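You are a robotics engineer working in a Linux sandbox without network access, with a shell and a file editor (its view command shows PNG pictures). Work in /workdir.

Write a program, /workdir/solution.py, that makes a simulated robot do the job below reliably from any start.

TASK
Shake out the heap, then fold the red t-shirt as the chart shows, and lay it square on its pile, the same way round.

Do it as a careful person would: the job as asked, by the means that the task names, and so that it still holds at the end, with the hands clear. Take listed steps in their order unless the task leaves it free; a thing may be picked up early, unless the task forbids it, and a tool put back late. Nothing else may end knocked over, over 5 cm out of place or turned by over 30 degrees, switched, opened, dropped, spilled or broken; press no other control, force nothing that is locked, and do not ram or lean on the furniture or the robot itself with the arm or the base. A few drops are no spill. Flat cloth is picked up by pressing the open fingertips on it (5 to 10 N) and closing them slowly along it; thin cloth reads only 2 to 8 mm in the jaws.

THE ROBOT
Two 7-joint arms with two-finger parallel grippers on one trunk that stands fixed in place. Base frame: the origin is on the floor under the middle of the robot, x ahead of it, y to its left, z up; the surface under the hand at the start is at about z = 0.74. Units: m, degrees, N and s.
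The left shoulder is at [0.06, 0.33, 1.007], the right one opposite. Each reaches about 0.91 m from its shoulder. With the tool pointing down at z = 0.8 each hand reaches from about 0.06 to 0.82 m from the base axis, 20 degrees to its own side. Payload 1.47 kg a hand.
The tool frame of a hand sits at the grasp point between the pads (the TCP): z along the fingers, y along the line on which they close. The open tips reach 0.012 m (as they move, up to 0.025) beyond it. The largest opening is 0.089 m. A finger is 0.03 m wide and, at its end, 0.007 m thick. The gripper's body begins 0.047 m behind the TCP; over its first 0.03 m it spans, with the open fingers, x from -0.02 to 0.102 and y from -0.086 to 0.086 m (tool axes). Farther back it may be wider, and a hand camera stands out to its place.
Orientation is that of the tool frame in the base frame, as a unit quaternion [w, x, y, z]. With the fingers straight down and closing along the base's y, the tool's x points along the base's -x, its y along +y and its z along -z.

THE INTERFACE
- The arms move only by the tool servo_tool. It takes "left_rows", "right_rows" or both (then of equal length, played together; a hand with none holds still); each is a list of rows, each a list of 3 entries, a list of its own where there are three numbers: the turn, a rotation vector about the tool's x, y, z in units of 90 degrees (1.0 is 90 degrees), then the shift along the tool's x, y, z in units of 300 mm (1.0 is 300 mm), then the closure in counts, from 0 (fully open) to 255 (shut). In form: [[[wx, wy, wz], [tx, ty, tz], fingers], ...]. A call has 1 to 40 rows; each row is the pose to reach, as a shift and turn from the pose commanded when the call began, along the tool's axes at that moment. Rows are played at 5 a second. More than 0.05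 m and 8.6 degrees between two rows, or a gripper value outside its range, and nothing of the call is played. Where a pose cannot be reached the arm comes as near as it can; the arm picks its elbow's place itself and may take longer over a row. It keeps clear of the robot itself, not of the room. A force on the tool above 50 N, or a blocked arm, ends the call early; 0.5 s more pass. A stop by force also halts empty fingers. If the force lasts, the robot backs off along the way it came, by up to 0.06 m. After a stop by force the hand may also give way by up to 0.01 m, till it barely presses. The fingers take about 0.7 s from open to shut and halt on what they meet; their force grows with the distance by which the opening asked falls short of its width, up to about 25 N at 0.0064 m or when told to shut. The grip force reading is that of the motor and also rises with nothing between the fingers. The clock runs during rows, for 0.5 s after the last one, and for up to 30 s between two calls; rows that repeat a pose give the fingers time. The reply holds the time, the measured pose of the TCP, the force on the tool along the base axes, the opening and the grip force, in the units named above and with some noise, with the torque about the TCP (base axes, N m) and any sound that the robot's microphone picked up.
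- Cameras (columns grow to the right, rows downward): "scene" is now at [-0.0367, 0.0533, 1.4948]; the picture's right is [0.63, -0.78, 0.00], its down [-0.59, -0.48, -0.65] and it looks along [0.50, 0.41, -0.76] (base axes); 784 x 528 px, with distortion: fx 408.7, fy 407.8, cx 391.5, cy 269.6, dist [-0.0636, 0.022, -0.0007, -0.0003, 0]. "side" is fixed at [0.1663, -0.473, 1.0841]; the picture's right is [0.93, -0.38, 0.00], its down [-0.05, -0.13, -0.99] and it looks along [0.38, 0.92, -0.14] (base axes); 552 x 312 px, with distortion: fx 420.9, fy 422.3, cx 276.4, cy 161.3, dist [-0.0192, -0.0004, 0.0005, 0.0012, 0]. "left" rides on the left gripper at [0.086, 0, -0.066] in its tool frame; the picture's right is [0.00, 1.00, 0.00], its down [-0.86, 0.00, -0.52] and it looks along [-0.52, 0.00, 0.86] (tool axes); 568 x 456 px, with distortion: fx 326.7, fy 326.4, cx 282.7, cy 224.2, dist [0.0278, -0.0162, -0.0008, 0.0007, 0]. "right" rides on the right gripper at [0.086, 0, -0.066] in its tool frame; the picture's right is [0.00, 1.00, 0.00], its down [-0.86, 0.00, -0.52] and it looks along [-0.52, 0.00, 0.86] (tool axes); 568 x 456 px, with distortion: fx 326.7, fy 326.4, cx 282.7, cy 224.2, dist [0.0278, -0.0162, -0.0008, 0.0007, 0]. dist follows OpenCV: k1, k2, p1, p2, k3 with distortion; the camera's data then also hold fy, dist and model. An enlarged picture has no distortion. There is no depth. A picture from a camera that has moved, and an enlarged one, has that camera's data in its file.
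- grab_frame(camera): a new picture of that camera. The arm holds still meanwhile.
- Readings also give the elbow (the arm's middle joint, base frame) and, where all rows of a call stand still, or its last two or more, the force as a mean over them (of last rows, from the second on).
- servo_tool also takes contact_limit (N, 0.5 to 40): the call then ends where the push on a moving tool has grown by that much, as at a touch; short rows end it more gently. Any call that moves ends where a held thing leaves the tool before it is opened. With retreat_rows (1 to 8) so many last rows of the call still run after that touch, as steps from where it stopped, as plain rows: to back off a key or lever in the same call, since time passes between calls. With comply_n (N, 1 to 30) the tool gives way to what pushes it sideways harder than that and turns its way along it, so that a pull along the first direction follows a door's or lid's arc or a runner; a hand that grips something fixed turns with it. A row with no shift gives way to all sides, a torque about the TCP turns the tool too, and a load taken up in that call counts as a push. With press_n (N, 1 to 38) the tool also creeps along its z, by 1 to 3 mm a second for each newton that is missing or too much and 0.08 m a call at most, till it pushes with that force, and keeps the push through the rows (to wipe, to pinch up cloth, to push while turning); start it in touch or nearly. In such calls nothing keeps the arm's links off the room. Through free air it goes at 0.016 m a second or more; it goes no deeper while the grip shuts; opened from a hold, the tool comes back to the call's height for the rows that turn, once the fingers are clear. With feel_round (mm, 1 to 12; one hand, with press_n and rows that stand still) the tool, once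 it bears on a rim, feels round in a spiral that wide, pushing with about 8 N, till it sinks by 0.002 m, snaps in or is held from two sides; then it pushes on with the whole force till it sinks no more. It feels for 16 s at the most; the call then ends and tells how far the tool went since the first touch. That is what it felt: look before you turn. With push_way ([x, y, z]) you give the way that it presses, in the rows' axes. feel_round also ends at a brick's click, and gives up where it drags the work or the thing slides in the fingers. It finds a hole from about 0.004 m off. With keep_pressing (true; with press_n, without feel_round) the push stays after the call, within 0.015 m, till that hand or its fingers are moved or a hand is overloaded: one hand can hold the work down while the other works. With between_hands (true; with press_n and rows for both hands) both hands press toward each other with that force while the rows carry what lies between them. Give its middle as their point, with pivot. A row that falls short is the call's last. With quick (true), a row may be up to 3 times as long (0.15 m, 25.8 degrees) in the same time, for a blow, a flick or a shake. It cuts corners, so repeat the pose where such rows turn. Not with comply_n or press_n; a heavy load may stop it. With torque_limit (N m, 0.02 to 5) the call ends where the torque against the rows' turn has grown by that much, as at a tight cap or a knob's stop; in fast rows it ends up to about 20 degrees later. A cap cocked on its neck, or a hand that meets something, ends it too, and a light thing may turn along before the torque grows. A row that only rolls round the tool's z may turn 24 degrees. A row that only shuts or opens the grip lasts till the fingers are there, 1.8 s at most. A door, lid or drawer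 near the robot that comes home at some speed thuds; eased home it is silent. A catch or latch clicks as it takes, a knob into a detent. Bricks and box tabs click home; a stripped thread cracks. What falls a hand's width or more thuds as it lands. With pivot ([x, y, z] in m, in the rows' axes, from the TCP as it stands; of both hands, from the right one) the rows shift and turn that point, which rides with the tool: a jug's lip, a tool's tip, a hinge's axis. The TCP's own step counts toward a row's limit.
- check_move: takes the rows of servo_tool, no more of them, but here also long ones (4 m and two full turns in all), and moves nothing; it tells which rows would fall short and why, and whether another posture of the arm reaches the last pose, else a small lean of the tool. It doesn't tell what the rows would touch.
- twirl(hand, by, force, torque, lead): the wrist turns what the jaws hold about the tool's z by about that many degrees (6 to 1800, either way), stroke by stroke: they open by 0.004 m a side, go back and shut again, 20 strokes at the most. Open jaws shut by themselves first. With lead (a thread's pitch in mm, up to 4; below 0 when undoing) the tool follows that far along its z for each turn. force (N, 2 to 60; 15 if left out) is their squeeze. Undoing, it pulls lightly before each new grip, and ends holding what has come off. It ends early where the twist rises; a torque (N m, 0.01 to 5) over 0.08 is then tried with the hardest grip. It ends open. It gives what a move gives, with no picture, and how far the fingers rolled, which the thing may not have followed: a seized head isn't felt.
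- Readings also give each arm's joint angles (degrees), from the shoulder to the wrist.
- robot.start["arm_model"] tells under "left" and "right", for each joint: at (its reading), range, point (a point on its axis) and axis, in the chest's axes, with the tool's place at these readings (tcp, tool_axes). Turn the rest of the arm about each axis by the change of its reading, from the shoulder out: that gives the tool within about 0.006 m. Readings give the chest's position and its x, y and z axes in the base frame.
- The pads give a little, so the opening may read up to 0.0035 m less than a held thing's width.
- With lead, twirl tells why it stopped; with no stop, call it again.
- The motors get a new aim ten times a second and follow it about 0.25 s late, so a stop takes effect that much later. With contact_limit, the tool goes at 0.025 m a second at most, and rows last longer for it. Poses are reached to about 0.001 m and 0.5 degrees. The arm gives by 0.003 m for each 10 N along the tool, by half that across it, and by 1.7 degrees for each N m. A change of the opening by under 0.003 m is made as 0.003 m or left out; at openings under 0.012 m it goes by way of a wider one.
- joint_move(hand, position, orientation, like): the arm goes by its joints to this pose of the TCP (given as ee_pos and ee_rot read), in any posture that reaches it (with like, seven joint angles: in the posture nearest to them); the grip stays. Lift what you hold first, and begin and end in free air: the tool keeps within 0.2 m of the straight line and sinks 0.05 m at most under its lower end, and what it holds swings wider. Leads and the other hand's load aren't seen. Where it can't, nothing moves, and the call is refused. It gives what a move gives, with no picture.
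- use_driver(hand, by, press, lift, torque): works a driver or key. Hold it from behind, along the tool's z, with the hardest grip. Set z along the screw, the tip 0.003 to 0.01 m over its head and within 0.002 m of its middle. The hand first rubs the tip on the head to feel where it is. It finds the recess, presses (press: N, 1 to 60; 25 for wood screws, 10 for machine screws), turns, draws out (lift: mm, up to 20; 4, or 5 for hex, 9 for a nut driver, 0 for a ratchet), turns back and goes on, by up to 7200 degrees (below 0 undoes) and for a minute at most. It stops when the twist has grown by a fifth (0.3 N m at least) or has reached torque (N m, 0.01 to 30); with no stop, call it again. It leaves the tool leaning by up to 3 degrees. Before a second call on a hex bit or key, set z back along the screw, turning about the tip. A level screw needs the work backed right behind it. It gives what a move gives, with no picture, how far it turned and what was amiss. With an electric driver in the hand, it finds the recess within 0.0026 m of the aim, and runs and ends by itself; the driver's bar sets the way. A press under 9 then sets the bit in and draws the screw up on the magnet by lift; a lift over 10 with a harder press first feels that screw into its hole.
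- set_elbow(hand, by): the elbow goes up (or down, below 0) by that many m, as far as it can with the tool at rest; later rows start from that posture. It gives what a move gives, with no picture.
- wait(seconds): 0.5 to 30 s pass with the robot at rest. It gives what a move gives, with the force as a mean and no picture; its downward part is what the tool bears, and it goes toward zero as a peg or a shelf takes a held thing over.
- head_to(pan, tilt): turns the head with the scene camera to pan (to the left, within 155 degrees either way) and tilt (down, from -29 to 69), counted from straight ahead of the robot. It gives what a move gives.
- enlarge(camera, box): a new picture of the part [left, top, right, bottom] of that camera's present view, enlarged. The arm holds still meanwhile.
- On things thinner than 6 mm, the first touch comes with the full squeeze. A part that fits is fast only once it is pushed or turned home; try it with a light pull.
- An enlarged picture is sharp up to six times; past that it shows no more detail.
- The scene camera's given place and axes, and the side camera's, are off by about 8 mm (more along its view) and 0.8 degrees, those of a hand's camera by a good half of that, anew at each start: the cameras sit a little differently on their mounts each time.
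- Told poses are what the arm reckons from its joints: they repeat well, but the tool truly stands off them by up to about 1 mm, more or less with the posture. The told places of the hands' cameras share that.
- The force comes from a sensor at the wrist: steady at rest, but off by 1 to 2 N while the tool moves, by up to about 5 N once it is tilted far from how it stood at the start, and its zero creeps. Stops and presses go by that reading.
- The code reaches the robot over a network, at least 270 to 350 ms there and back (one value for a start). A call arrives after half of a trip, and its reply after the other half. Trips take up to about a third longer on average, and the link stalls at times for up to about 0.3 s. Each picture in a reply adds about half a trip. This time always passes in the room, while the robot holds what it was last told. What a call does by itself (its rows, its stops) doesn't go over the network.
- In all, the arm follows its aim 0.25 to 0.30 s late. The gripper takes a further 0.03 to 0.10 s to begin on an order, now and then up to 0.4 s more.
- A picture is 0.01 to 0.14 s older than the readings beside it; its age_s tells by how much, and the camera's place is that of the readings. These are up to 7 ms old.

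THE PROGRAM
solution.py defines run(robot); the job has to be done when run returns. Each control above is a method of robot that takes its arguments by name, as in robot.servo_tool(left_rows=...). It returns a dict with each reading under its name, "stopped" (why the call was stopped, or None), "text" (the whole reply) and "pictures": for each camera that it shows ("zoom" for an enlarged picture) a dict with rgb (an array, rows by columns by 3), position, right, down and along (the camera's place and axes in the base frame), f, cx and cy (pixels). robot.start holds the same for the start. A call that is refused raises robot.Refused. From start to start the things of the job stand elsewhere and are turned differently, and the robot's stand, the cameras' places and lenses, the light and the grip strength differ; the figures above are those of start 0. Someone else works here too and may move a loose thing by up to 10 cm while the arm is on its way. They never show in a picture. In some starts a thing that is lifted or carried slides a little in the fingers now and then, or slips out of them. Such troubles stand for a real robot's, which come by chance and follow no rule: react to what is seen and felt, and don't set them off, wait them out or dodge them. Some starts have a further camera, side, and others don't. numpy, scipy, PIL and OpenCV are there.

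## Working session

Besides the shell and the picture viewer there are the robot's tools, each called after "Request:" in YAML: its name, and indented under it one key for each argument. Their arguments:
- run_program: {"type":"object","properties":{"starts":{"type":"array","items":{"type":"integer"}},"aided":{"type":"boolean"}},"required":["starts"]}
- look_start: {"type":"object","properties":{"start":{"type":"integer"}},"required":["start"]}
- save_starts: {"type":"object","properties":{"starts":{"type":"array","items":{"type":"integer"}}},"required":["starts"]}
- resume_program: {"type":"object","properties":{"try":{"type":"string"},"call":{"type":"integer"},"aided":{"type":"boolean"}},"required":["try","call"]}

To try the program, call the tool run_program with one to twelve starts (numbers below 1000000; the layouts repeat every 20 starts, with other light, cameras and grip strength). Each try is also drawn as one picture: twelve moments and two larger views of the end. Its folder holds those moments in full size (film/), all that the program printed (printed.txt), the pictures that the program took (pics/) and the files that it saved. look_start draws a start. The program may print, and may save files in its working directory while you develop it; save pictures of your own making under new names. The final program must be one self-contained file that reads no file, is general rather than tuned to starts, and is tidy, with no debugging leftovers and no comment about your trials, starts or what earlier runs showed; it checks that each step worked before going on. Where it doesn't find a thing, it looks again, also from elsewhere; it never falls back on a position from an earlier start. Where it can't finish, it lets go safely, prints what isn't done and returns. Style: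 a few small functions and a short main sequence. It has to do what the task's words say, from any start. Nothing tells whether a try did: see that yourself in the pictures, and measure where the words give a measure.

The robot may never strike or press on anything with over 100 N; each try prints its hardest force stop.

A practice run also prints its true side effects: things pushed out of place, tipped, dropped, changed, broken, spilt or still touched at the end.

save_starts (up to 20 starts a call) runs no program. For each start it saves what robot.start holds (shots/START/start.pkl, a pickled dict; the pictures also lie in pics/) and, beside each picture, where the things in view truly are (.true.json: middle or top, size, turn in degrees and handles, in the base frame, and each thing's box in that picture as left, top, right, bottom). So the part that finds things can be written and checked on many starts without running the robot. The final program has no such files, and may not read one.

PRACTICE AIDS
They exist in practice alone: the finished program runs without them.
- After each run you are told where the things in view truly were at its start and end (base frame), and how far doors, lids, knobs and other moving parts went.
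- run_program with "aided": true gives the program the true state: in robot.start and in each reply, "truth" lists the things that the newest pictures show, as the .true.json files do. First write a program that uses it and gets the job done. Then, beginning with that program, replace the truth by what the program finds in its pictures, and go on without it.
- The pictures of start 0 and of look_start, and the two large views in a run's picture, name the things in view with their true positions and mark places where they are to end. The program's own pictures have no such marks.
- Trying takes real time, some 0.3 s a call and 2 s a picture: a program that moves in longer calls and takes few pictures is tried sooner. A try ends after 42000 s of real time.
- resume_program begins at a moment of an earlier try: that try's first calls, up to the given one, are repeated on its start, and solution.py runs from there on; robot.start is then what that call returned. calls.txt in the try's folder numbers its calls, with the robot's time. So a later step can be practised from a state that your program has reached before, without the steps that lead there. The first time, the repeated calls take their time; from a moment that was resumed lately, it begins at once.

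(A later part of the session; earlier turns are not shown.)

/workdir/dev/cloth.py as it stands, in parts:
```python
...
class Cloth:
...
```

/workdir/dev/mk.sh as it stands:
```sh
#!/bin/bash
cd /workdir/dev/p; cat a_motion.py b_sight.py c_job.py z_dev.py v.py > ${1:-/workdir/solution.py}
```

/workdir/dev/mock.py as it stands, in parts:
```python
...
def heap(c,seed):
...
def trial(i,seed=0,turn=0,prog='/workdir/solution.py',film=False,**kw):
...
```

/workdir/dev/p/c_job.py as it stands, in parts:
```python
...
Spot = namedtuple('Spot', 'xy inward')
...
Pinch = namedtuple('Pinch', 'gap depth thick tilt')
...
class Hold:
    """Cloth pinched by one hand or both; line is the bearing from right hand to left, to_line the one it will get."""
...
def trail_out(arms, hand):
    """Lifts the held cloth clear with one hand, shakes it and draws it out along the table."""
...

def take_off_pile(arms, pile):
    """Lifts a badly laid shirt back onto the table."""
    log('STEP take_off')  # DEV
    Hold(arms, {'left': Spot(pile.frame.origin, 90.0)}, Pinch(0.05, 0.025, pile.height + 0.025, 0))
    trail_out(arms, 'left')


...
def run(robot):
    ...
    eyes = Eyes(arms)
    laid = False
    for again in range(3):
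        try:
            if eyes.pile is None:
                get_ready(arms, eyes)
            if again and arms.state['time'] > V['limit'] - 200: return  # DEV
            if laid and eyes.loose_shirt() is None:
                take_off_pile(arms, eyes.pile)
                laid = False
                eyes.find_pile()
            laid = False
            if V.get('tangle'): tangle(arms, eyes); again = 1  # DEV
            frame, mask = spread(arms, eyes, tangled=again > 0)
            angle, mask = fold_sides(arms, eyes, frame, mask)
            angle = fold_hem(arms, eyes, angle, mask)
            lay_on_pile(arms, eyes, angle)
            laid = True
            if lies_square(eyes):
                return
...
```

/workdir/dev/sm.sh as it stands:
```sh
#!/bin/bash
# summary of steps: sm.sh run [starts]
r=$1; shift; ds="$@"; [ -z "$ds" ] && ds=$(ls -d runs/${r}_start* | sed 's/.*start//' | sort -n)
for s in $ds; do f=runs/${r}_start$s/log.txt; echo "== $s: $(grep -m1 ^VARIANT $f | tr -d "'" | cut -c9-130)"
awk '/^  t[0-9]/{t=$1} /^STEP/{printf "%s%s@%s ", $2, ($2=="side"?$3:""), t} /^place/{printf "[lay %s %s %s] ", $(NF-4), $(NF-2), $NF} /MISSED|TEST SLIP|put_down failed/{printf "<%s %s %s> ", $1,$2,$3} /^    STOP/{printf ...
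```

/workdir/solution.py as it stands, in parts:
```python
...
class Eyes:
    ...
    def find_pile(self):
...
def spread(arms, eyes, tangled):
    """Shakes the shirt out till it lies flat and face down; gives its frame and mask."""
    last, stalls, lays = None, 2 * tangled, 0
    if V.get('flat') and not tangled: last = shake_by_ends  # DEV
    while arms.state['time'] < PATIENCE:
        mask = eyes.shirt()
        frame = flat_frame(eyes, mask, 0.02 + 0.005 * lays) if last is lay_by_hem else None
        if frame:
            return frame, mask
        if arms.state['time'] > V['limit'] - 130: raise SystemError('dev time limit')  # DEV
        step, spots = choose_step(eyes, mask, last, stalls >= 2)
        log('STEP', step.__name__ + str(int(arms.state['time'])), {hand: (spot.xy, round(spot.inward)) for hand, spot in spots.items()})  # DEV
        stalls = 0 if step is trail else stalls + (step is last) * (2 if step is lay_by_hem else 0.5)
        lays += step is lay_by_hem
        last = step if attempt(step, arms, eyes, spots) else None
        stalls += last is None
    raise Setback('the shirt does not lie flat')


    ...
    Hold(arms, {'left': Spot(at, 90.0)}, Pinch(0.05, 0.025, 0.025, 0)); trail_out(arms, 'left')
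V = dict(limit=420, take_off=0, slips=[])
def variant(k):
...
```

```bash
cd /workdir; python3 - <<'E'
def sub(f,a,b):
    s=open(f).read(); assert s.count(a)==1,(f,a,s.count(a)); open(f,'w').write(s.replace(a,b))
C='dev/p/c_job.py'
sub(C,"                take_off_pile(arms, eyes.pile)\n                laid = False\n                eyes.find_pile()\n","                take_off_pile(arms, eyes)\n")
sub(C,"def take_off_pile(arms, pile):","def take_off_pile(arms, eyes):")
sub(C,"""    Hold(arms, {'left': Spot(pile.frame.origin, 90.0)}, Pinch(0.05, 0.025, pile.height + 0.025, 0))
    trail_out(arms, 'left')
""","""    Hold(arms, {'left': Spot(eyes.pile.frame.origin, 90.0)}, Pinch(0.05, 0.025, eyes.pile.height + 0.025, 0))
    trail_out(arms, 'left')
    eyes.find_pile()
""")
E
dev/mk.sh; sed 's/^V = dict(limit=420/V = dict(flat=1, limit=420/' solution.py > /tmp/s_flat.py
cat > /tmp/t.py <<'E'
import sys; sys.path.insert(0,'/workdir/dev'); import mock
mock.trial(int(sys.argv[1]),200,int(sys.argv[2]),prog='/tmp/s_flat.py')
E
(timeout 560 python3 /tmp/t.py 0 195 > /tmp/o0.txt 2>&1 &) ; timeout 560 python3 /tmp/t.py 1 195 > /tmp/o1.txt 2>&1; sleep 15; tail -n 6 /tmp/o0.txt /tmp/o1.txt | cut -c1-250; for d in /tmp/m/0_200_195 /tmp/m/1_200_195; do grep -E "^STEP|SETBACK|^folded|on pile|  side" $d/log.txt | cut -c1-150; done
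```

```text
==> /tmp/o0.txt <==

==> /tmp/o1.txt <==
Not done: the pile is not to be seen
trial 1 200 195 {'edges_mm': [451.0, -29.0, -189.0, 262.0], 'top': 0.744, 'neck': [-0.352, -0.06], 'chest_z': 0.741, 'maxf': 0, 't': 50, 'busy': 0} real 3
STEP trail18 {'left': (array([0.33 , 0.599]), -78)}
STEP shake_by_ends38 {'left': (array([0.332, 0.739]), -56), 'right': (array([0.474, 0.323]), 127)}
SETBACK the pile is not to be seen
SETBACK the pile is not to be seen
SETBACK the pile is not to be seen
```

```bash
cd /workdir; pkill -f /tmp/t.py; (timeout 560 python3 /tmp/t.py 0 0 > /tmp/o0.txt 2>&1 &) ; timeout 560 python3 /tmp/t.py 5 0 > /tmp/o1.txt 2>&1; while pgrep -f /tmp/t.py >/dev/null; do sleep 3; done; tail -n 6 /tmp/o0.txt /tmp/o1.txt | cut -c1-250; for d in /tmp/m/0_200_0 /tmp/m/5_200_0; do grep -E "^STEP|SETBACK|^folded|on pile|  side|VARI" $d/log.txt | cut -c1-150; done
```

```text
==> /tmp/o0.txt <==
trial 0 200 0 {'edges_mm': [292.0, -21.0, -351.0, 27.0], 'top': 0.802, 'neck': [-0.334, 0.039], 'chest_z': 0.79, 'maxf': 3, 't': 295, 'busy': 250} real 255

==> /tmp/o1.txt <==
trial 5 200 0 {'edges_mm': [293.0, -3.0, -338.0, -51.0], 'top': 0.802, 'neck': [-0.278, -0.005], 'chest_z': 0.755, 'maxf': 4, 't': 291, 'busy': 255} real 250
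VARIANT 0 {'flat': 1, 'limit': 420, 'take_off': 0, 'slips': [], 'drag': 1}
STEP trail18 {'left': (array([0.502, 0.238]), 87)}
STEP shake_by_ends39 {'left': (array([0.398, 0.722]), -98), 'right': (array([0.46 , 0.299]), 98)}
STEP trail61 {'left': (array([0.377, 0.558]), -16)}
STEP shake_by_ends81 {'left': (array([0.402, 0.673]), -72), 'right': (array([0.474, 0.311]), 119)}
STEP trail103 {'left': (array([0.417, 0.542]), -21)}
STEP shake_by_ends123 {'left': (array([0.364, 0.582]), -78), 'right': (array([0.47 , 0.298]), 105)}
STEP trail145 {'left': (array([0.424, 0.396]), 4)}
STEP shake_by_ends166 {'left': (array([0.408, 0.623]), -72), 'right': (array([0.442, 0.292]), 87)}
STEP trail188 {'left': (array([0.4  , 0.356]), 15)}
STEP shake_by_ends208 {'left': (array([0.41 , 0.618]), -75), 'right': (array([0.454, 0.312]), 108)}
STEP trail232 {'left': (array([0.465, 0.53 ]), -36)}
STEP shake_by_ends251 {'left': (array([0.35 , 0.551]), -58), 'right': (array([0.484, 0.282]), 141)}
STEP trail273 {'left': (array([0.5  , 0.434]), -43)}
VARIANT 5 {'flat': 1, 'limit': 420, 'take_off': 0, 'slips': [], 'single': 1}
STEP trail18 {'left': (array([0.504, 0.238]), 88)}
STEP shake_by_ends39 {'left': (array([0.476, 0.712]), -127), 'right': (array([0.458, 0.303]), 90)}
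STEP shake_by_ends61 {'left': (array([0.618, 0.668]), -118), 'right': (array([0.268, 0.406]), 22)}
STEP shake_by_ends95 {'left': (array([0.646, 0.707]), -151), 'right': (array([0.34 , 0.452]), 28)}
STEP lay_by_hem127 {'left': (array([0.332, 0.613]), -13), 'right': (array([0.277, 0.377]), -13)}
STEP shake_by_ends151 {'left': (array([0.669, 0.48 ]), -144), 'right': (array([0.27 , 0.241]), 55)}
STEP trail186 {'left': (array([0.391, 0.528]), -24)}
STEP shake_by_ends206 {'left': (array([0.414, 0.692]), -68), 'right': (array([0.47 , 0.291]), 104)}
STEP trail228 {'left': (array([0.412, 0.51 ]), -37)}
STEP shake_by_ends248 {'left': (array([0.356, 0.521]), -66), 'right': (array([0.442, 0.287]), 63)}
STEP trail270 {'left': (array([0.493, 0.416]), -10)}
```

View /tmp/m/1_200_195/all.png

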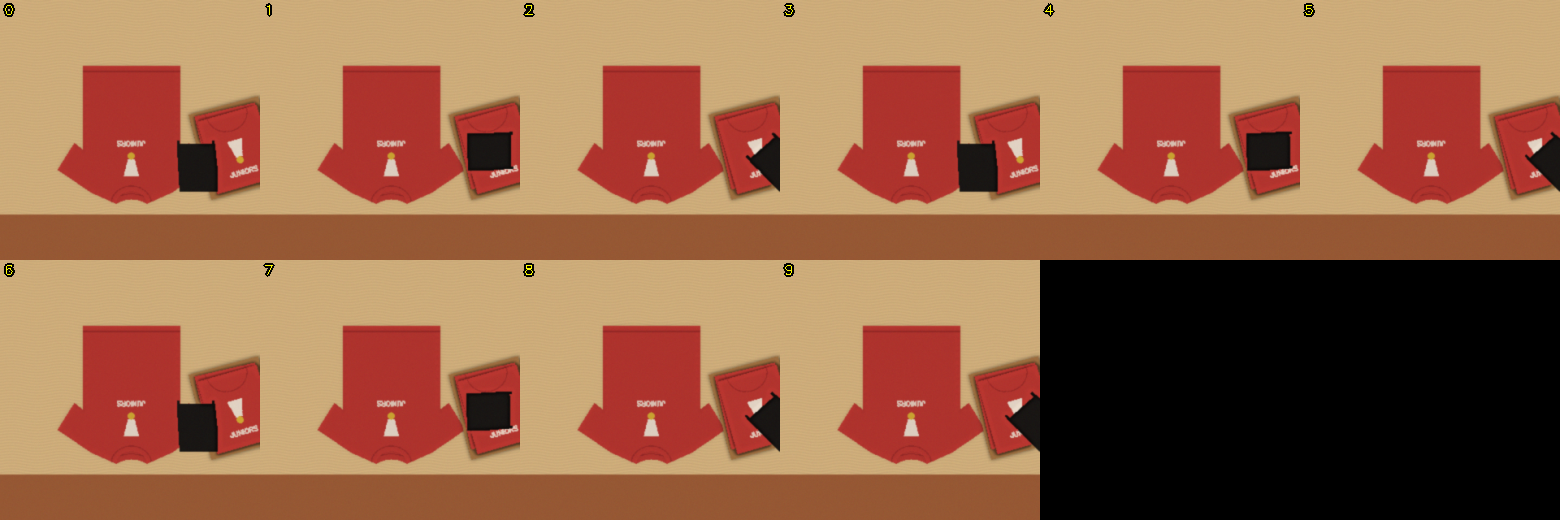

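```bash
cd /workdir; sed 's/^V = dict(limit=420/V = dict(flat=1, limit=420/; s/not tangled: last = shake_by_ends/not tangled: last = lay_by_hem/' solution.py > /tmp/s_flat.py
cat > /tmp/t.py <<'E'
import sys; sys.path.insert(0,'/workdir/dev'); import mock, numpy as np
c=mock.Cloth(bend=0.012); X=mock.heap(c,201)@mock.rz(179).T; k=c.vid(0,-.014); X[:,:2]+=np.array([0.25,0.475])-X[k,:2]; X[:,2]+=0.74
mock.trial(int(sys.argv[1]),201,0,prog=sys.argv[2],state=X)
E
(timeout 500 python3 /tmp/t.py 0 /tmp/s_flat.py > /tmp/o0.txt 2>&1 &) ; timeout 500 python3 /tmp/t.py 5 /tmp/s_flat.py > /tmp/o1.txt 2>&1; while pgrep -f /tmp/t.py >/dev/null; do sleep 3; done; tail -n 6 /tmp/o0.txt /tmp/o1.txt | cut -c1-250; for d in /tmp/m/0_201_0 /tmp/m/5_201_0; do grep -E "^STEP|SETBACK|^folded|on pile|  side|VARI" $d/log.txt | cut -c1-150 | head -24; done
```

```text
==> /tmp/o0.txt <==
trial 0 201 0 {'edges_mm': [-5.0, -31.0, -6.0, 15.0], 'top': 0.828, 'neck': [-0.003, 0.127], 'chest_z': 0.814, 'maxf': 0, 't': 168, 'busy': 105} real 112

==> /tmp/o1.txt <==
trial 5 201 0 {'edges_mm': [10.0, 6.0, 23.0, -14.0], 'top': 0.829, 'neck': [-0.007, 0.089], 'chest_z': 0.804, 'maxf': 0, 't': 157, 'busy': 98} real 102
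VARIANT 0 {'flat': 1, 'limit': 420, 'take_off': 0, 'slips': [], 'drag': 1}
STEP side 1 Frame(origin=array([0.238, 0.477]), angle=np.float64(-15.851120984011354)) line 0.086
STEP side -1 Frame(origin=array([0.239, 0.476]), angle=np.float64(-15.782238285756044)) line 0.0885
folded Frame(origin=array([0.446, 0.417]), angle=np.float64(-15.477015595680792)) size [0.404 0.173] out [0.009 0.002] fill 0.995
STEP hem fold 0.851
folded Frame(origin=array([0.445, 0.407]), angle=np.float64(-17.97701559568079)) size [0.401 0.176] out [0.008 0.006] fill 0.998
folded Frame(origin=array([0.445, 0.407]), angle=np.float64(-17.97701559568079)) size [0.401 0.176] out [0.008 0.006] fill 0.998
STEP hem fold 0.824
STEP packet
folded Frame(origin=array([0.349, 0.44 ]), angle=np.float64(-18.47701559568079)) size [0.205 0.176] out [0.006 0.005] fill 0.99
STEP turn
STEP end
on pile edges [-0.111 -0.093  0.118  0.089] ball [-0.018  0.001]
  side 1 max 0.102 median 0.098
  side -1 max 0.101 median 0.1
VARIANT 5 {'flat': 1, 'limit': 420, 'take_off': 0, 'slips': [], 'single': 1}
STEP side 1 Frame(origin=array([0.238, 0.479]), angle=np.float64(-16.038612519257978)) line 0.086
STEP side -1 Frame(origin=array([0.237, 0.478]), angle=np.float64(-15.989599975917228)) line 0.0885
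folded Frame(origin=array([0.446, 0.419]), angle=np.float64(-13.519903075779533)) size [0.41  0.179] out [0.01  0.005] fill 0.992
STEP hem fold 0.858
STEP packet
folded Frame(origin=array([0.354, 0.441]), angle=np.float64(-14.019903075779533)) size [0.223 0.185] out [0.007 0.003] fill 0.986
STEP turn
STEP end
on pile edges [-0.12  -0.105  0.115  0.095] ball [-0.047  0.   ]
  side 1 max 0.104 median 0.099
  side -1 max 0.117 median 0.106
```

Request:
run_program:
  starts: [1000,1002,1007,1011,1018,1020,1027,1001,1005,1009,1014,1016]
  aided: true

```text
start 1000: the program ran to its end; ended at 239 s after 119 calls; force stops 0; side effects: none; picture: runs/018_start1000/film.png
truly, at the start (base frame, m): red t-shirt middle [0.443, 0.434, 0.772], its own corners (two of the hem, then the upper outer ends) [[0.364, 0.43, 0.741], [0.436, 0.439, 0.741], [0.492, 0.336, 0.741], [0.388, 0.511, 0.741]], the middle of its top edge [0.527, 0.412, 0.745], 20% lying open; folded red t-shirt middle [0.465, 0.06, 0.779], turned -86.0 degrees; folded red t-shirt middle [0.477, 0.067, 0.758], turned -89.0 degrees; shirt board middle [0.47, 0.065, 0.746], turned -87.0 degrees
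truly, at the end (base frame, m): red t-shirt middle [0.46, 0.064, 0.802], its own corners (two of the hem, then the upper outer ends) [[0.543, 0.086, 0.799], [0.543, 0.011, 0.794], [0.497, 0.096, 0.805], [0.526, 0.055, 0.808]], the middle of its top edge [0.575, 0.09, 0.79], 29% lying open; folded red t-shirt middle [0.465, 0.06, 0.779], turned -86.0 degrees

start 1002: the program ran to its end; ended at 242 s after 118 calls; force stops 0; side effects: none; picture: runs/018_start1002/film.png
truly, at the start (base frame, m): red t-shirt middle [0.443, 0.434, 0.772], its own corners (two of the hem, then the upper outer ends) [[0.364, 0.43, 0.741], [0.436, 0.439, 0.741], [0.492, 0.336, 0.741], [0.388, 0.511, 0.741]], the middle of its top edge [0.527, 0.412, 0.745], 20% lying open; folded red t-shirt middle [0.457, 0.074, 0.779], turned -86.0 degrees; folded red t-shirt middle [0.469, 0.08, 0.758], turned -89.0 degrees; shirt board middle [0.462, 0.079, 0.746], turned -88.0 degrees
truly, at the end (base frame, m): red t-shirt middle [0.448, 0.076, 0.803], its own corners (two of the hem, then the upper outer ends) [[0.518, 0.149, 0.791], [0.528, 0.024, 0.799], [0.48, 0.101, 0.806], [0.5, 0.053, 0.81]], the middle of its top edge [0.576, 0.076, 0.785], 31% lying open; folded red t-shirt middle [0.457, 0.074, 0.779], turned -86.0 degrees

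start 1007: the program ran to its end; ended at 222 s after 116 calls; force stops 0; side effects: none; picture: runs/018_start1007/film.png
truly, at the start (base frame, m): red t-shirt middle [0.443, 0.434, 0.772], its own corners (two of the hem, then the upper outer ends) [[0.364, 0.43, 0.741], [0.436, 0.439, 0.741], [0.492, 0.336, 0.741], [0.388, 0.511, 0.741]], the middle of its top edge [0.527, 0.412, 0.745], 20% lying open; folded red t-shirt middle [0.456, 0.071, 0.779], turned -63.0 degrees; folded red t-shirt middle [0.463, 0.076, 0.758], turned -66.0 degrees; shirt board middle [0.458, 0.078, 0.746], turned -65.0 degrees
truly, at the end (base frame, m): red t-shirt middle [0.447, 0.071, 0.802], its own corners (two of the hem, then the upper outer ends) [[0.488, 0.138, 0.795], [0.552, 0.026, 0.8], [0.467, 0.121, 0.809], [0.509, 0.051, 0.804]], the middle of its top edge [0.552, 0.138, 0.79], 31% lying open; folded red t-shirt middle [0.456, 0.071, 0.779], turned -63.0 degrees

start 1011: the program ran to its end; ended at 239 s after 115 calls; force stops 0; side effects: none; picture: runs/018_start1011/film.png
truly, at the start (base frame, m): red t-shirt middle [0.443, 0.434, 0.772], its own corners (two of the hem, then the upper outer ends) [[0.364, 0.43, 0.741], [0.436, 0.439, 0.741], [0.492, 0.336, 0.741], [0.388, 0.511, 0.741]], the middle of its top edge [0.527, 0.412, 0.745], 20% lying open; folded red t-shirt middle [0.381, 0.058, 0.779], turned -99.0 degrees; folded red t-shirt middle [0.39, 0.055, 0.758], turned -102.0 degrees; shirt board middle [0.386, 0.062, 0.746], turned -101.0 degrees
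truly, at the end (base frame, m): red t-shirt middle [0.37, 0.063, 0.804], its own corners (two of the hem, then the upper outer ends) [[0.445, 0.1, 0.799], [0.415, -0.021, 0.794], [0.392, 0.071, 0.801], [0.407, 0.022, 0.812]], the middle of its top edge [0.496, 0.037, 0.787], 31% lying open; folded red t-shirt middle [0.38, 0.058, 0.779], turned -99.0 degrees

start 1018: the program ran to its end; ended at 236 s after 122 calls; force stops 0; side effects: none; picture: runs/018_start1018/film.png
truly, at the start (base frame, m): red t-shirt middle [0.443, 0.434, 0.772], its own corners (two of the hem, then the upper outer ends) [[0.364, 0.43, 0.741], [0.436, 0.439, 0.741], [0.492, 0.336, 0.741], [0.388, 0.511, 0.741]], the middle of its top edge [0.527, 0.412, 0.745], 20% lying open; folded red t-shirt middle [0.426, 0.069, 0.779], turned -77.0 degrees; folded red t-shirt middle [0.437, 0.081, 0.758], turned -80.0 degrees; shirt board middle [0.43, 0.075, 0.746], turned -78.0 degrees
truly, at the end (base frame, m): red t-shirt middle [0.423, 0.073, 0.8], its own corners (two of the hem, then the upper outer ends) [[0.485, 0.145, 0.792], [0.522, 0.019, 0.793], [0.464, 0.118, 0.797], [0.493, 0.057, 0.799]], the middle of its top edge [0.548, 0.091, 0.781], 31% lying open; folded red t-shirt middle [0.426, 0.069, 0.779], turned -77.0 degrees

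start 1020: the program ran to its end; ended at 225 s after 115 calls; force stops 0; side effects: none; picture: runs/018_start1020/film.png
truly, at the start (base frame, m): red t-shirt middle [0.443, 0.434, 0.772], its own corners (two of the hem, then the upper outer ends) [[0.364, 0.43, 0.741], [0.436, 0.439, 0.741], [0.492, 0.336, 0.741], [0.388, 0.511, 0.741]], the middle of its top edge [0.527, 0.412, 0.745], 20% lying open; folded red t-shirt middle [0.465, 0.06, 0.779], turned -86.0 degrees; folded red t-shirt middle [0.477, 0.066, 0.758], turned -89.0 degrees; shirt board middle [0.47, 0.065, 0.746], turned -87.0 degrees
truly, at the end (base frame, m): red t-shirt middle [0.464, 0.061, 0.803], its own corners (two of the hem, then the upper outer ends) [[0.545, 0.102, 0.803], [0.538, 0.011, 0.803], [0.499, 0.061, 0.816], [0.518, 0.081, 0.82]], the middle of its top edge [0.584, 0.069, 0.784], 29% lying open; folded red t-shirt middle [0.465, 0.06, 0.779], turned -86.0 degrees

start 1027: the program ran to its end; ended at 234 s after 117 calls; force stops 0; side effects: none; picture: runs/018_start1027/film.png
truly, at the start (base frame, m): red t-shirt middle [0.443, 0.434, 0.772], its own corners (two of the hem, then the upper outer ends) [[0.364, 0.43, 0.741], [0.436, 0.439, 0.741], [0.492, 0.336, 0.741], [0.388, 0.511, 0.741]], the middle of its top edge [0.527, 0.412, 0.745], 20% lying open; folded red t-shirt middle [0.456, 0.071, 0.779], turned -63.0 degrees; folded red t-shirt middle [0.463, 0.076, 0.758], turned -66.0 degrees; shirt board middle [0.458, 0.078, 0.746], turned -65.0 degrees
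truly, at the end (base frame, m): red t-shirt middle [0.451, 0.07, 0.804], its own corners (two of the hem, then the upper outer ends) [[0.495, 0.132, 0.791], [0.523, 0.048, 0.813], [0.495, 0.107, 0.795], [0.498, 0.106, 0.817]], the middle of its top edge [0.572, 0.108, 0.787], 30% lying open; folded red t-shirt middle [0.456, 0.071, 0.779], turned -63.0 degrees

start 1001: the program ran to its end; ended at 311 s after 152 calls; force stops 0; side effects: none; picture: runs/018_start1001/film.png
truly, at the start (base frame, m): red t-shirt middle [0.443, 0.434, 0.772], its own corners (two of the hem, then the upper outer ends) [[0.364, 0.43, 0.741], [0.436, 0.439, 0.741], [0.492, 0.336, 0.741], [0.388, 0.511, 0.741]], the middle of its top edge [0.527, 0.412, 0.745], 20% lying open; folded red t-shirt middle [0.392, 0.055, 0.779], turned -74.0 degrees; folded red t-shirt middle [0.402, 0.066, 0.758], turned -77.0 degrees; shirt board middle [0.396, 0.06, 0.746], turned -75.0 degrees
truly, at the end (base frame, m): red t-shirt middle [0.512, 0.48, 0.75], its own corners (two of the hem, then the upper outer ends) [[0.679, 0.693, 0.746], [0.392, 0.626, 0.748], [0.406, 0.307, 0.758], [0.401, 0.518, 0.742]], the middle of its top edge [0.515, 0.311, 0.743], 50% lying open; folded red t-shirt middle [0.392, 0.055, 0.779], turned -74.0 degrees; folded red t-shirt middle [0.402, 0.066, 0.758], turned -77.0 degrees; shirt board middle [0.396, 0.06, 0.746], turned -75.0 degrees

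start 1005: the program ran to its end; ended at 216 s after 110 calls; force stops 0; side effects: none; picture: runs/018_start1005/film.png
truly, at the start (base frame, m): red t-shirt middle [0.443, 0.434, 0.772], its own corners (two of the hem, then the upper outer ends) [[0.364, 0.43, 0.741], [0.436, 0.439, 0.741], [0.492, 0.336, 0.741], [0.388, 0.511, 0.741]], the middle of its top edge [0.527, 0.412, 0.745], 20% lying open; folded red t-shirt middle [0.455, 0.039, 0.779], turned -94.0 degrees; folded red t-shirt middle [0.465, 0.039, 0.758], turned -97.0 degrees; shirt board middle [0.46, 0.044, 0.746], turned -95.0 degrees
truly, at the end (base frame, m): red t-shirt middle [0.44, 0.039, 0.803], its own corners (two of the hem, then the upper outer ends) [[0.478, 0.084, 0.803], [0.465, -0.022, 0.791], [0.491, 0.068, 0.801], [0.516, 0.001, 0.799]], the middle of its top edge [0.58, 0.019, 0.775], 32% lying open; folded red t-shirt middle [0.455, 0.039, 0.779], turned -94.0 degrees

start 1009: the program ran to its end; ended at 304 s after 147 calls; force stops 0; side effects: none; picture: runs/018_start1009/film.png
truly, at the start (base frame, m): red t-shirt middle [0.443, 0.434, 0.772], its own corners (two of the hem, then the upper outer ends) [[0.364, 0.43, 0.741], [0.436, 0.439, 0.741], [0.492, 0.336, 0.741], [0.388, 0.511, 0.741]], the middle of its top edge [0.527, 0.412, 0.745], 20% lying open; folded red t-shirt middle [0.391, 0.067, 0.779], turned -83.0 degrees; folded red t-shirt middle [0.402, 0.077, 0.758], turned -85.0 degrees; shirt board middle [0.395, 0.072, 0.746], turned -84.0 degrees
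truly, at the end (base frame, m): red t-shirt middle [0.477, 0.437, 0.75], its own corners (two of the hem, then the upper outer ends) [[0.445, 0.642, 0.742], [0.666, 0.61, 0.742], [0.434, 0.348, 0.741], [0.262, 0.342, 0.748]], the middle of its top edge [0.517, 0.303, 0.773], 62% lying open; folded red t-shirt middle [0.391, 0.067, 0.779], turned -83.0 degrees; folded red t-shirt middle [0.402, 0.077, 0.758], turned -85.0 degrees; shirt board middle [0.395, 0.072, 0.746], turned -84.0 degrees

start 1014: the program ran to its end; ended at 217 s after 112 calls; force stops 0; side effects: none; picture: runs/018_start1014/film.png
truly, at the start (base frame, m): red t-shirt middle [0.443, 0.434, 0.772], its own corners (two of the hem, then the upper outer ends) [[0.364, 0.43, 0.741], [0.436, 0.439, 0.741], [0.492, 0.336, 0.741], [0.388, 0.511, 0.741]], the middle of its top edge [0.527, 0.412, 0.745], 20% lying open; folded red t-shirt middle [0.419, 0.039, 0.779], turned -87.0 degrees; folded red t-shirt middle [0.43, 0.045, 0.758], turned -90.0 degrees; shirt board middle [0.424, 0.044, 0.746], turned -88.0 degrees
truly, at the end (base frame, m): red t-shirt middle [0.408, 0.038, 0.804], its own corners (two of the hem, then the upper outer ends) [[0.455, 0.107, 0.791], [0.45, 0.027, 0.791], [0.452, 0.049, 0.79], [0.482, 0.028, 0.808]], the middle of its top edge [0.548, 0.038, 0.784], 31% lying open; folded red t-shirt middle [0.419, 0.039, 0.779], turned -87.0 degrees

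start 1016: the program ran to its end; ended at 219 s after 108 calls; force stops 0; side effects: none; picture: runs/018_start1016/film.png
truly, at the start (base frame, m): red t-shirt middle [0.443, 0.434, 0.772], its own corners (two of the hem, then the upper outer ends) [[0.364, 0.43, 0.741], [0.436, 0.439, 0.741], [0.492, 0.336, 0.741], [0.388, 0.511, 0.741]], the middle of its top edge [0.527, 0.412, 0.745], 20% lying open; folded red t-shirt middle [0.357, 0.061, 0.779], turned -100.0 degrees; folded red t-shirt middle [0.366, 0.058, 0.758], turned -103.0 degrees; shirt board middle [0.363, 0.064, 0.746], turned -101.0 degrees
truly, at the end (base frame, m): red t-shirt middle [0.343, 0.065, 0.805], its own corners (two of the hem, then the upper outer ends) [[0.321, 0.081, 0.815], [0.342, 0.002, 0.795], [0.415, 0.058, 0.793], [0.404, 0.033, 0.807]], the middle of its top edge [0.487, 0.044, 0.775], 34% lying open; folded red t-shirt middle [0.357, 0.061, 0.779], turned -100.0 degrees
```

```bash
cd /workdir; dev/sm.sh 018; for d in runs/018_start*; do echo "== $d"; grep -E "^STEP hem|^folded|on pile|^  side|SETBACK" $d/log.txt | sed 's/np.float64//; s/array//; s/Frame(origin=//' | cut -c1-130; done | head -120
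```

```text
== 1000: 0 {limit: 420, take_off: 0, slips: [], drag: 1}
shake_by_ends19@t19.4 h0.44 lay_by_hem52@t52.8 [lay 0.007 0.031 0.975] side1@t83.8 side-1@t123.1 hem@t156.8 hem@t173.7 packet@t190.6 turn@t202.4 end@t230.0 t238.3
== 1001: 1 {limit: 420, take_off: 0, slips: [], single: 1}
shake_by_ends19@t19.6 h0.56 lay_by_hem51@t51.8 [lay 0.006 0.039 0.965] side1@t81.3 side-1@t113.6 hem@t147.4 packet@t163.9 turn@t175.3 end@t208.1 take_off@t219.6 trail261@t261.0 shake_by_ends284@t281.7 t310.6
== 1002: 2 {limit: 420, take_off: 0, slips: [], drag: 1}
shake_by_ends19@t19.9 h0.37 lay_by_hem55@t55.5 [lay 0.009 0.02 0.984] side1@t87.2 side-1@t119.7 hem@t157.0 hem@t174.6 packet@t193.1 turn@t205.9 end@t231.5 t241.3
== 1005: 5 {limit: 420, take_off: 0, slips: [], single: 1}
shake_by_ends18@t18.9 h0.44 lay_by_hem51@t51.3 [lay 0.004 0.048 0.966] side1@t83.3 side-1@t115.7 hem@t151.9 packet@t168.1 turn@t179.4 end@t207.2 t215.4
== 1007: 7 {limit: 420, take_off: 0, slips: [], drag: 1}
shake_by_ends18@t18.7 h0.47 lay_by_hem49@t49.8 [lay 0.006 0.02 0.991] side1@t80.1 side-1@t111.9 hem@t144.3 hem@t159.8 packet@t175.8 turn@t187.1 end@t213.0 t221.4
== 1009: 9 {limit: 420, take_off: 0, slips: [], single: 1}
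shake_by_ends19@t19.3 h0.5 lay_by_hem51@t51.2 [lay 0.002 0.038 0.957] side1@t81.2 side-1@t113.6 hem@t148.1 packet@t165.2 turn@t176.6 end@t210.3 take_off@t217.1 trail257@t257.3 shake_by_ends277@t277.4 t303.0
== 1011: 11 {limit: 420, take_off: 0, slips: [], drag: 1}
shake_by_ends19@t19.7 h0.55 lay_by_hem52@t52.8 [lay 0.005 0.017 0.986] side1@t85.5 side-1@t119.4 hem@t153.1 hem@t170.4 packet@t188.4 turn@t200.6 end@t229.8 t238.2
== 1014: 14 {limit: 420, take_off: 0, slips: [], single: 1}
shake_by_ends19@t19.2 h0.44 lay_by_hem53@t53.7 [lay 0.012 0.05 0.958] side1@t85.8 side-1@t119.2 hem@t152.3 packet@t168.6 turn@t180.2 end@t208.6 t216.5
== 1016: 16 {limit: 420, take_off: 0, slips: [], single: 1}
shake_by_ends19@t19.9 h0.49 lay_by_hem54@t54.0 [lay 0.005 0.034 0.972] side1@t85.3 side-1@t118.5 hem@t152.2 packet@t169.2 turn@t181.3 end@t209.8 t218.0
== 1018: 18 {limit: 420, take_off: 0, slips: [], drag: 1}
shake_by_ends19@t19.4 h0.43 lay_by_hem55@t55.0 [lay 0.007 0.022 0.986] side1@t85.4 side-1@t118.2 hem@t152.8 hem@t167.7 packet@t184.2 turn@t196.4 end@t227.8 t235.6
== 1020: 0 {limit: 420, take_off: 0, slips: [], drag: 1}
shake_by_ends19@t19.2 h0.37 lay_by_hem52@t52.1 [lay 0.011 0.05 0.935] side1@t83.2 side-1@t115.1 hem@t150.1 hem@t165.1 packet@t182.2 turn@t193.7 end@t216.9 t224.8
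== 1027: 7 {limit: 420, take_off: 0, slips: [], drag: 1}
shake_by_ends19@t19.4 h0.4 lay_by_hem51@t51.7 [lay 0.019 0.05 0.928] side1@t81.4 side-1@t116.2 hem@t150.2 hem@t165.6 packet@t182.4 turn@t195.9 end@t224.9 t233.5
== runs/018_start1000
folded ([0.455, 0.398]), angle=(-8.121923685417414)) size [0.426 0.173] out [0.011 0.006] fill 0.969
STEP hem fold 0.878
folded ([0.459, 0.386]), angle=(-12.621923685417414)) size [0.425 0.176] out [0.011 0.004] fill 0.984
folded ([0.459, 0.386]), angle=(-12.621923685417414)) size [0.425 0.176] out [0.011 0.004] fill 0.984
STEP hem fold 0.85
folded ([0.353, 0.407]), angle=(-13.121923685417414)) size [0.206 0.181] out [0.008 0.002] fill 0.982
on pile edges [-0.108 -0.09   0.112  0.098] ball [-0.043  0.019]
  side 1 max 0.105 median 0.097
  side -1 max 0.098 median 0.093
== runs/018_start1001
folded ([0.446, 0.392]), angle=(-21.67027384424644)) size [0.429 0.18 ] out [0.01  0.003] fill 0.993
STEP hem fold 0.812
folded ([0.354, 0.428]), angle=(-22.17027384424644)) size [0.231 0.184] out [0.009 0.006] fill 0.98
on pile edges [-0.124 -0.107  0.12   0.094] ball [-0.028  0.015]
  side 1 max 0.101 median 0.097
  side -1 max 0.113 median 0.095
== runs/018_start1002
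folded ([0.451, 0.434]), angle=(-19.35376073657906)) size [0.422 0.177] out [0.008 0.003] fill 0.977
STEP hem fold 0.862
folded ([0.453, 0.422]), angle=(-23.35376073657906)) size [0.422 0.182] out [0.008 0.004] fill 0.986
folded ([0.453, 0.422]), angle=(-23.35376073657906)) size [0.422 0.182] out [0.008 0.004] fill 0.986
STEP hem fold 0.831
folded ([0.361, 0.458]), angle=(-27.35376073657906)) size [0.211 0.186] out [0.006 0.004] fill 0.974
on pile edges [-0.11  -0.093  0.12   0.097] ball [-0.033  0.004]
  side 1 max 0.102 median 0.098
  side -1 max 0.1 median 0.094
== runs/018_start1005
folded ([0.449, 0.394]), angle=(-13.538659607221017)) size [0.425 0.171] out [0.009 0.005] fill 0.983
STEP hem fold 0.847
folded ([0.353, 0.416]), angle=(-14.038659607221017)) size [0.227 0.175] out [0.007 0.004] fill 0.981
on pile edges [-0.124 -0.099  0.124  0.091] ball [-0.028 -0.005]
  side 1 max 0.097 median 0.093
  side -1 max 0.106 median 0.102
== runs/018_start1007
folded ([0.447, 0.442]), angle=(-17.309706236520707)) size [0.428 0.171] out [0.01  0.003] fill 0.989
STEP hem fold 0.866
folded ([0.448, 0.431]), angle=(-20.809706236520707)) size [0.427 0.174] out [0.009 0.003] fill 0.989
folded ([0.448, 0.431]), angle=(-20.809706236520707)) size [0.427 0.174] out [0.009 0.003] fill 0.989
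STEP hem fold 0.84
folded ([0.349, 0.462]), angle=(-19.809706236520707)) size [0.211 0.186] out [0.01  0.004] fill 0.975
on pile edges [-0.111 -0.102  0.117  0.098] ball [-0.039  0.018]
  side 1 max 0.101 median 0.098
  side -1 max 0.108 median 0.105
== runs/018_start1009
folded ([0.441, 0.397]), angle=(-19.7017022083346)) size [0.429 0.178] out [0.008 0.003] fill 0.971
STEP hem fold 0.835
folded ([0.346, 0.432]), angle=(-20.7017022083346)) size [0.227 0.181] out [0.007 0.005] fill 0.976
on pile edges [-0.133 -0.099  0.115  0.095] ball [-0.044  0.011]
== runs/018_start1011
folded ([0.443, 0.406]), angle=(-17.041803758257753)) size [0.422 0.171] out [0.009 0.003] fill 0.986
STEP hem fold 0.842
folded ([0.445, 0.393]), angle=(-23.041803758257753)) size [0.424 0.172] out [0.01  0.002] fill 0.994
folded ([0.445, 0.393]), angle=(-23.041803758257753)) size [0.424 0.172] out [0.01  0.002] fill 0.994
STEP hem fold 0.809
folded ([0.351, 0.432]), angle=(-26.041803758257753)) size [0.212 0.176] out [0.009 0.005] fill 0.983
on pile edges [-0.114 -0.097  0.119  0.095] ball [-0.035  0.006]
  side 1 max 0.099 median 0.096
  side -1 max 0.103 median 0.092
== runs/018_start1014
folded ([0.447, 0.396]), angle=(-15.195448000384108)) size [0.432 0.173] out [0.01  0.004] fill 0.979
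STEP hem fold 0.844
folded ([0.35 , 0.423]), angle=(-12.695448000384108)) size [0.228 0.177] out [0.01  0.003] fill 0.969
on pile edges [-0.123 -0.094  0.128  0.093] ball [-0.033 -0.006]
  side 1 max 0.097 median 0.094
  side -1 max 0.099 median 0.096
== runs/018_start1016
folded ([0.449, 0.411]), angle=(-16.28435840965308)) size [0.428 0.175] out [0.008 0.004] fill 0.974
STEP hem fold 0.856
folded ([0.356, 0.439]), angle=(-15.78435840965308)) size [0.229 0.175] out [0.006 0.003] fill 0.976
on pile edges [-0.129 -0.099  0.127  0.1  ] ball [-0.024  0.01 ]
  side 1 max 0.108 median 0.097
  side -1 max 0.104 median 0.093
== runs/018_start1018
folded ([0.461, 0.406]), angle=(-9.46499330781238)) size [0.431 0.174] out [0.01  0.003] fill 0.989
STEP hem fold 0.883
folded ([0.464, 0.396]), angle=(-14.46499330781238)) size [0.431 0.176] out [0.007 0.005] fill 0.991
folded ([0.464, 0.396]), angle=(-14.46499330781238)) size [0.431 0.176] out [0.007 0.005] fill 0.991
STEP hem fold 0.852
folded ([0.364, 0.416]), angle=(-15.46499330781238)) size [0.209 0.185] out [0.006 0.002] fill 0.981
on pile edges [-0.109 -0.097  0.122  0.102] ball [-0.035  0.01 ]
  side 1 max 0.106 median 0.099
  side -1 max 0.104 median 0.098
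== runs/018_start1020
folded ([0.45 , 0.409]), angle=(-15.380621120118446)) size [0.418 0.175] out [0.01  0.004] fill 0.946
STEP hem fold 0.865
folded ([0.451, 0.402]), angle=(-18.380621120118448)) size [0.418 0.179] out [0.009 0.002] fill 0.988
folded ([0.451, 0.402]), angle=(-18.380621120118448)) size [0.418 0.179] out [0.009 0.002] fill 0.988
STEP hem fold 0.834
folded ([0.353, 0.434]), angle=(-18.880621120118448)) size [0.205 0.18 ] out [0.007 0.003] fill 0.984
on pile edges [-0.104 -0.092  0.12   0.093] ball [-0.032  0.003]
  side 1 max 0.097 median 0.093
  side -1 max 0.095 median 0.094
== runs/018_start1027
folded ([0.449, 0.448]), angle=(-15.112493000283859)) size [0.414 0.174] out [0.011 0.005] fill 0.964
STEP hem fold 0.888
folded ([0.45 , 0.441]), angle=(-18.61249300028386)) size [0.417 0.178] out [0.011 0.002] fill 0.979
folded ([0.45 , 0.441]), angle=(-18.61249300028386)) size [0.417 0.178] out [0.011 0.002] fill 0.979
STEP hem fold 0.862
folded ([0.356, 0.473]), angle=(-22.11249300028386)) size [0.213 0.179] out [0.006 0.005] fill 0.97
on pile edges [-0.108 -0.098  0.12   0.095] ball [-0.033  0.001]
  side 1 max 0.098 median 0.095
  side -1 max 0.101 median 0.098
```

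```bash
cd /workdir; python3 dev/en.py 018 1000,1002,1007,1011,1018,1020,1027,1005,1014,1016 | cut -c1-220
```

```text
1000 top 0.825 centre [-5.  4.] corners [[-100, 88], [-101, -84], [101, -86], [94, 105]] packet [0.206, 0.181, 0.008, 0.002, 0.982] pile err [2. 1.] 0.2
1002 top 0.825 centre [-9.  3.] corners [[-95, 100], [-111, -91], [97, -101], [96, 98]] packet [0.211, 0.186, 0.006, 0.004, 0.974] pile err [0. 1.] 0.0
1007 top 0.822 centre [-8.  4.] corners [[-101, 100], [-106, -81], [102, -81], [106, 94]] packet [0.211, 0.186, 0.01, 0.004, 0.975] pile err [1. 0.] -0.5
1011 top 0.824 centre [-11.   3.] corners [[-104, -80], [113, -81], [107, 96], [-96, 97]] packet [0.212, 0.176, 0.009, 0.005, 0.983] pile err [1. 2.] -0.5
1018 top 0.823 centre [-2.  5.] corners [[-98, 95], [-104, -80], [100, -98], [109, 103]] packet [0.209, 0.185, 0.006, 0.002, 0.981] pile err [3. 0.] -1.4
1020 top 0.827 centre [-1.  1.] corners [[-95, 91], [-94, -92], [115, -88], [114, 79]] packet [0.205, 0.18, 0.007, 0.003, 0.984] pile err [ 2. -0.] 0.1
1027 top 0.827 centre [-5.  1.] corners [[-102, 97], [-110, -70], [99, -94], [105, 88]] packet [0.213, 0.179, 0.006, 0.005, 0.97] pile err [3. 2.] -1.3
1005 top 0.836 centre [-15.  -1.] corners [[-116, -76], [117, -99], [112, 97], [-115, 89]] packet [0.227, 0.175, 0.007, 0.004, 0.981] pile err [2. 2.] 0.0
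1014 top 0.825 centre [-11.  -0.] corners [[-117, 82], [-109, -85], [130, -75], [96, 93]] packet [0.228, 0.177, 0.01, 0.003, 0.969] pile err [2. 1.] -0.5
1016 top 0.84 centre [-14.   2.] corners [[-116, -82], [112, -104], [116, 92], [-116, 79]] packet [0.229, 0.175, 0.006, 0.003, 0.976] pile err [2. 2.] -0.8
```

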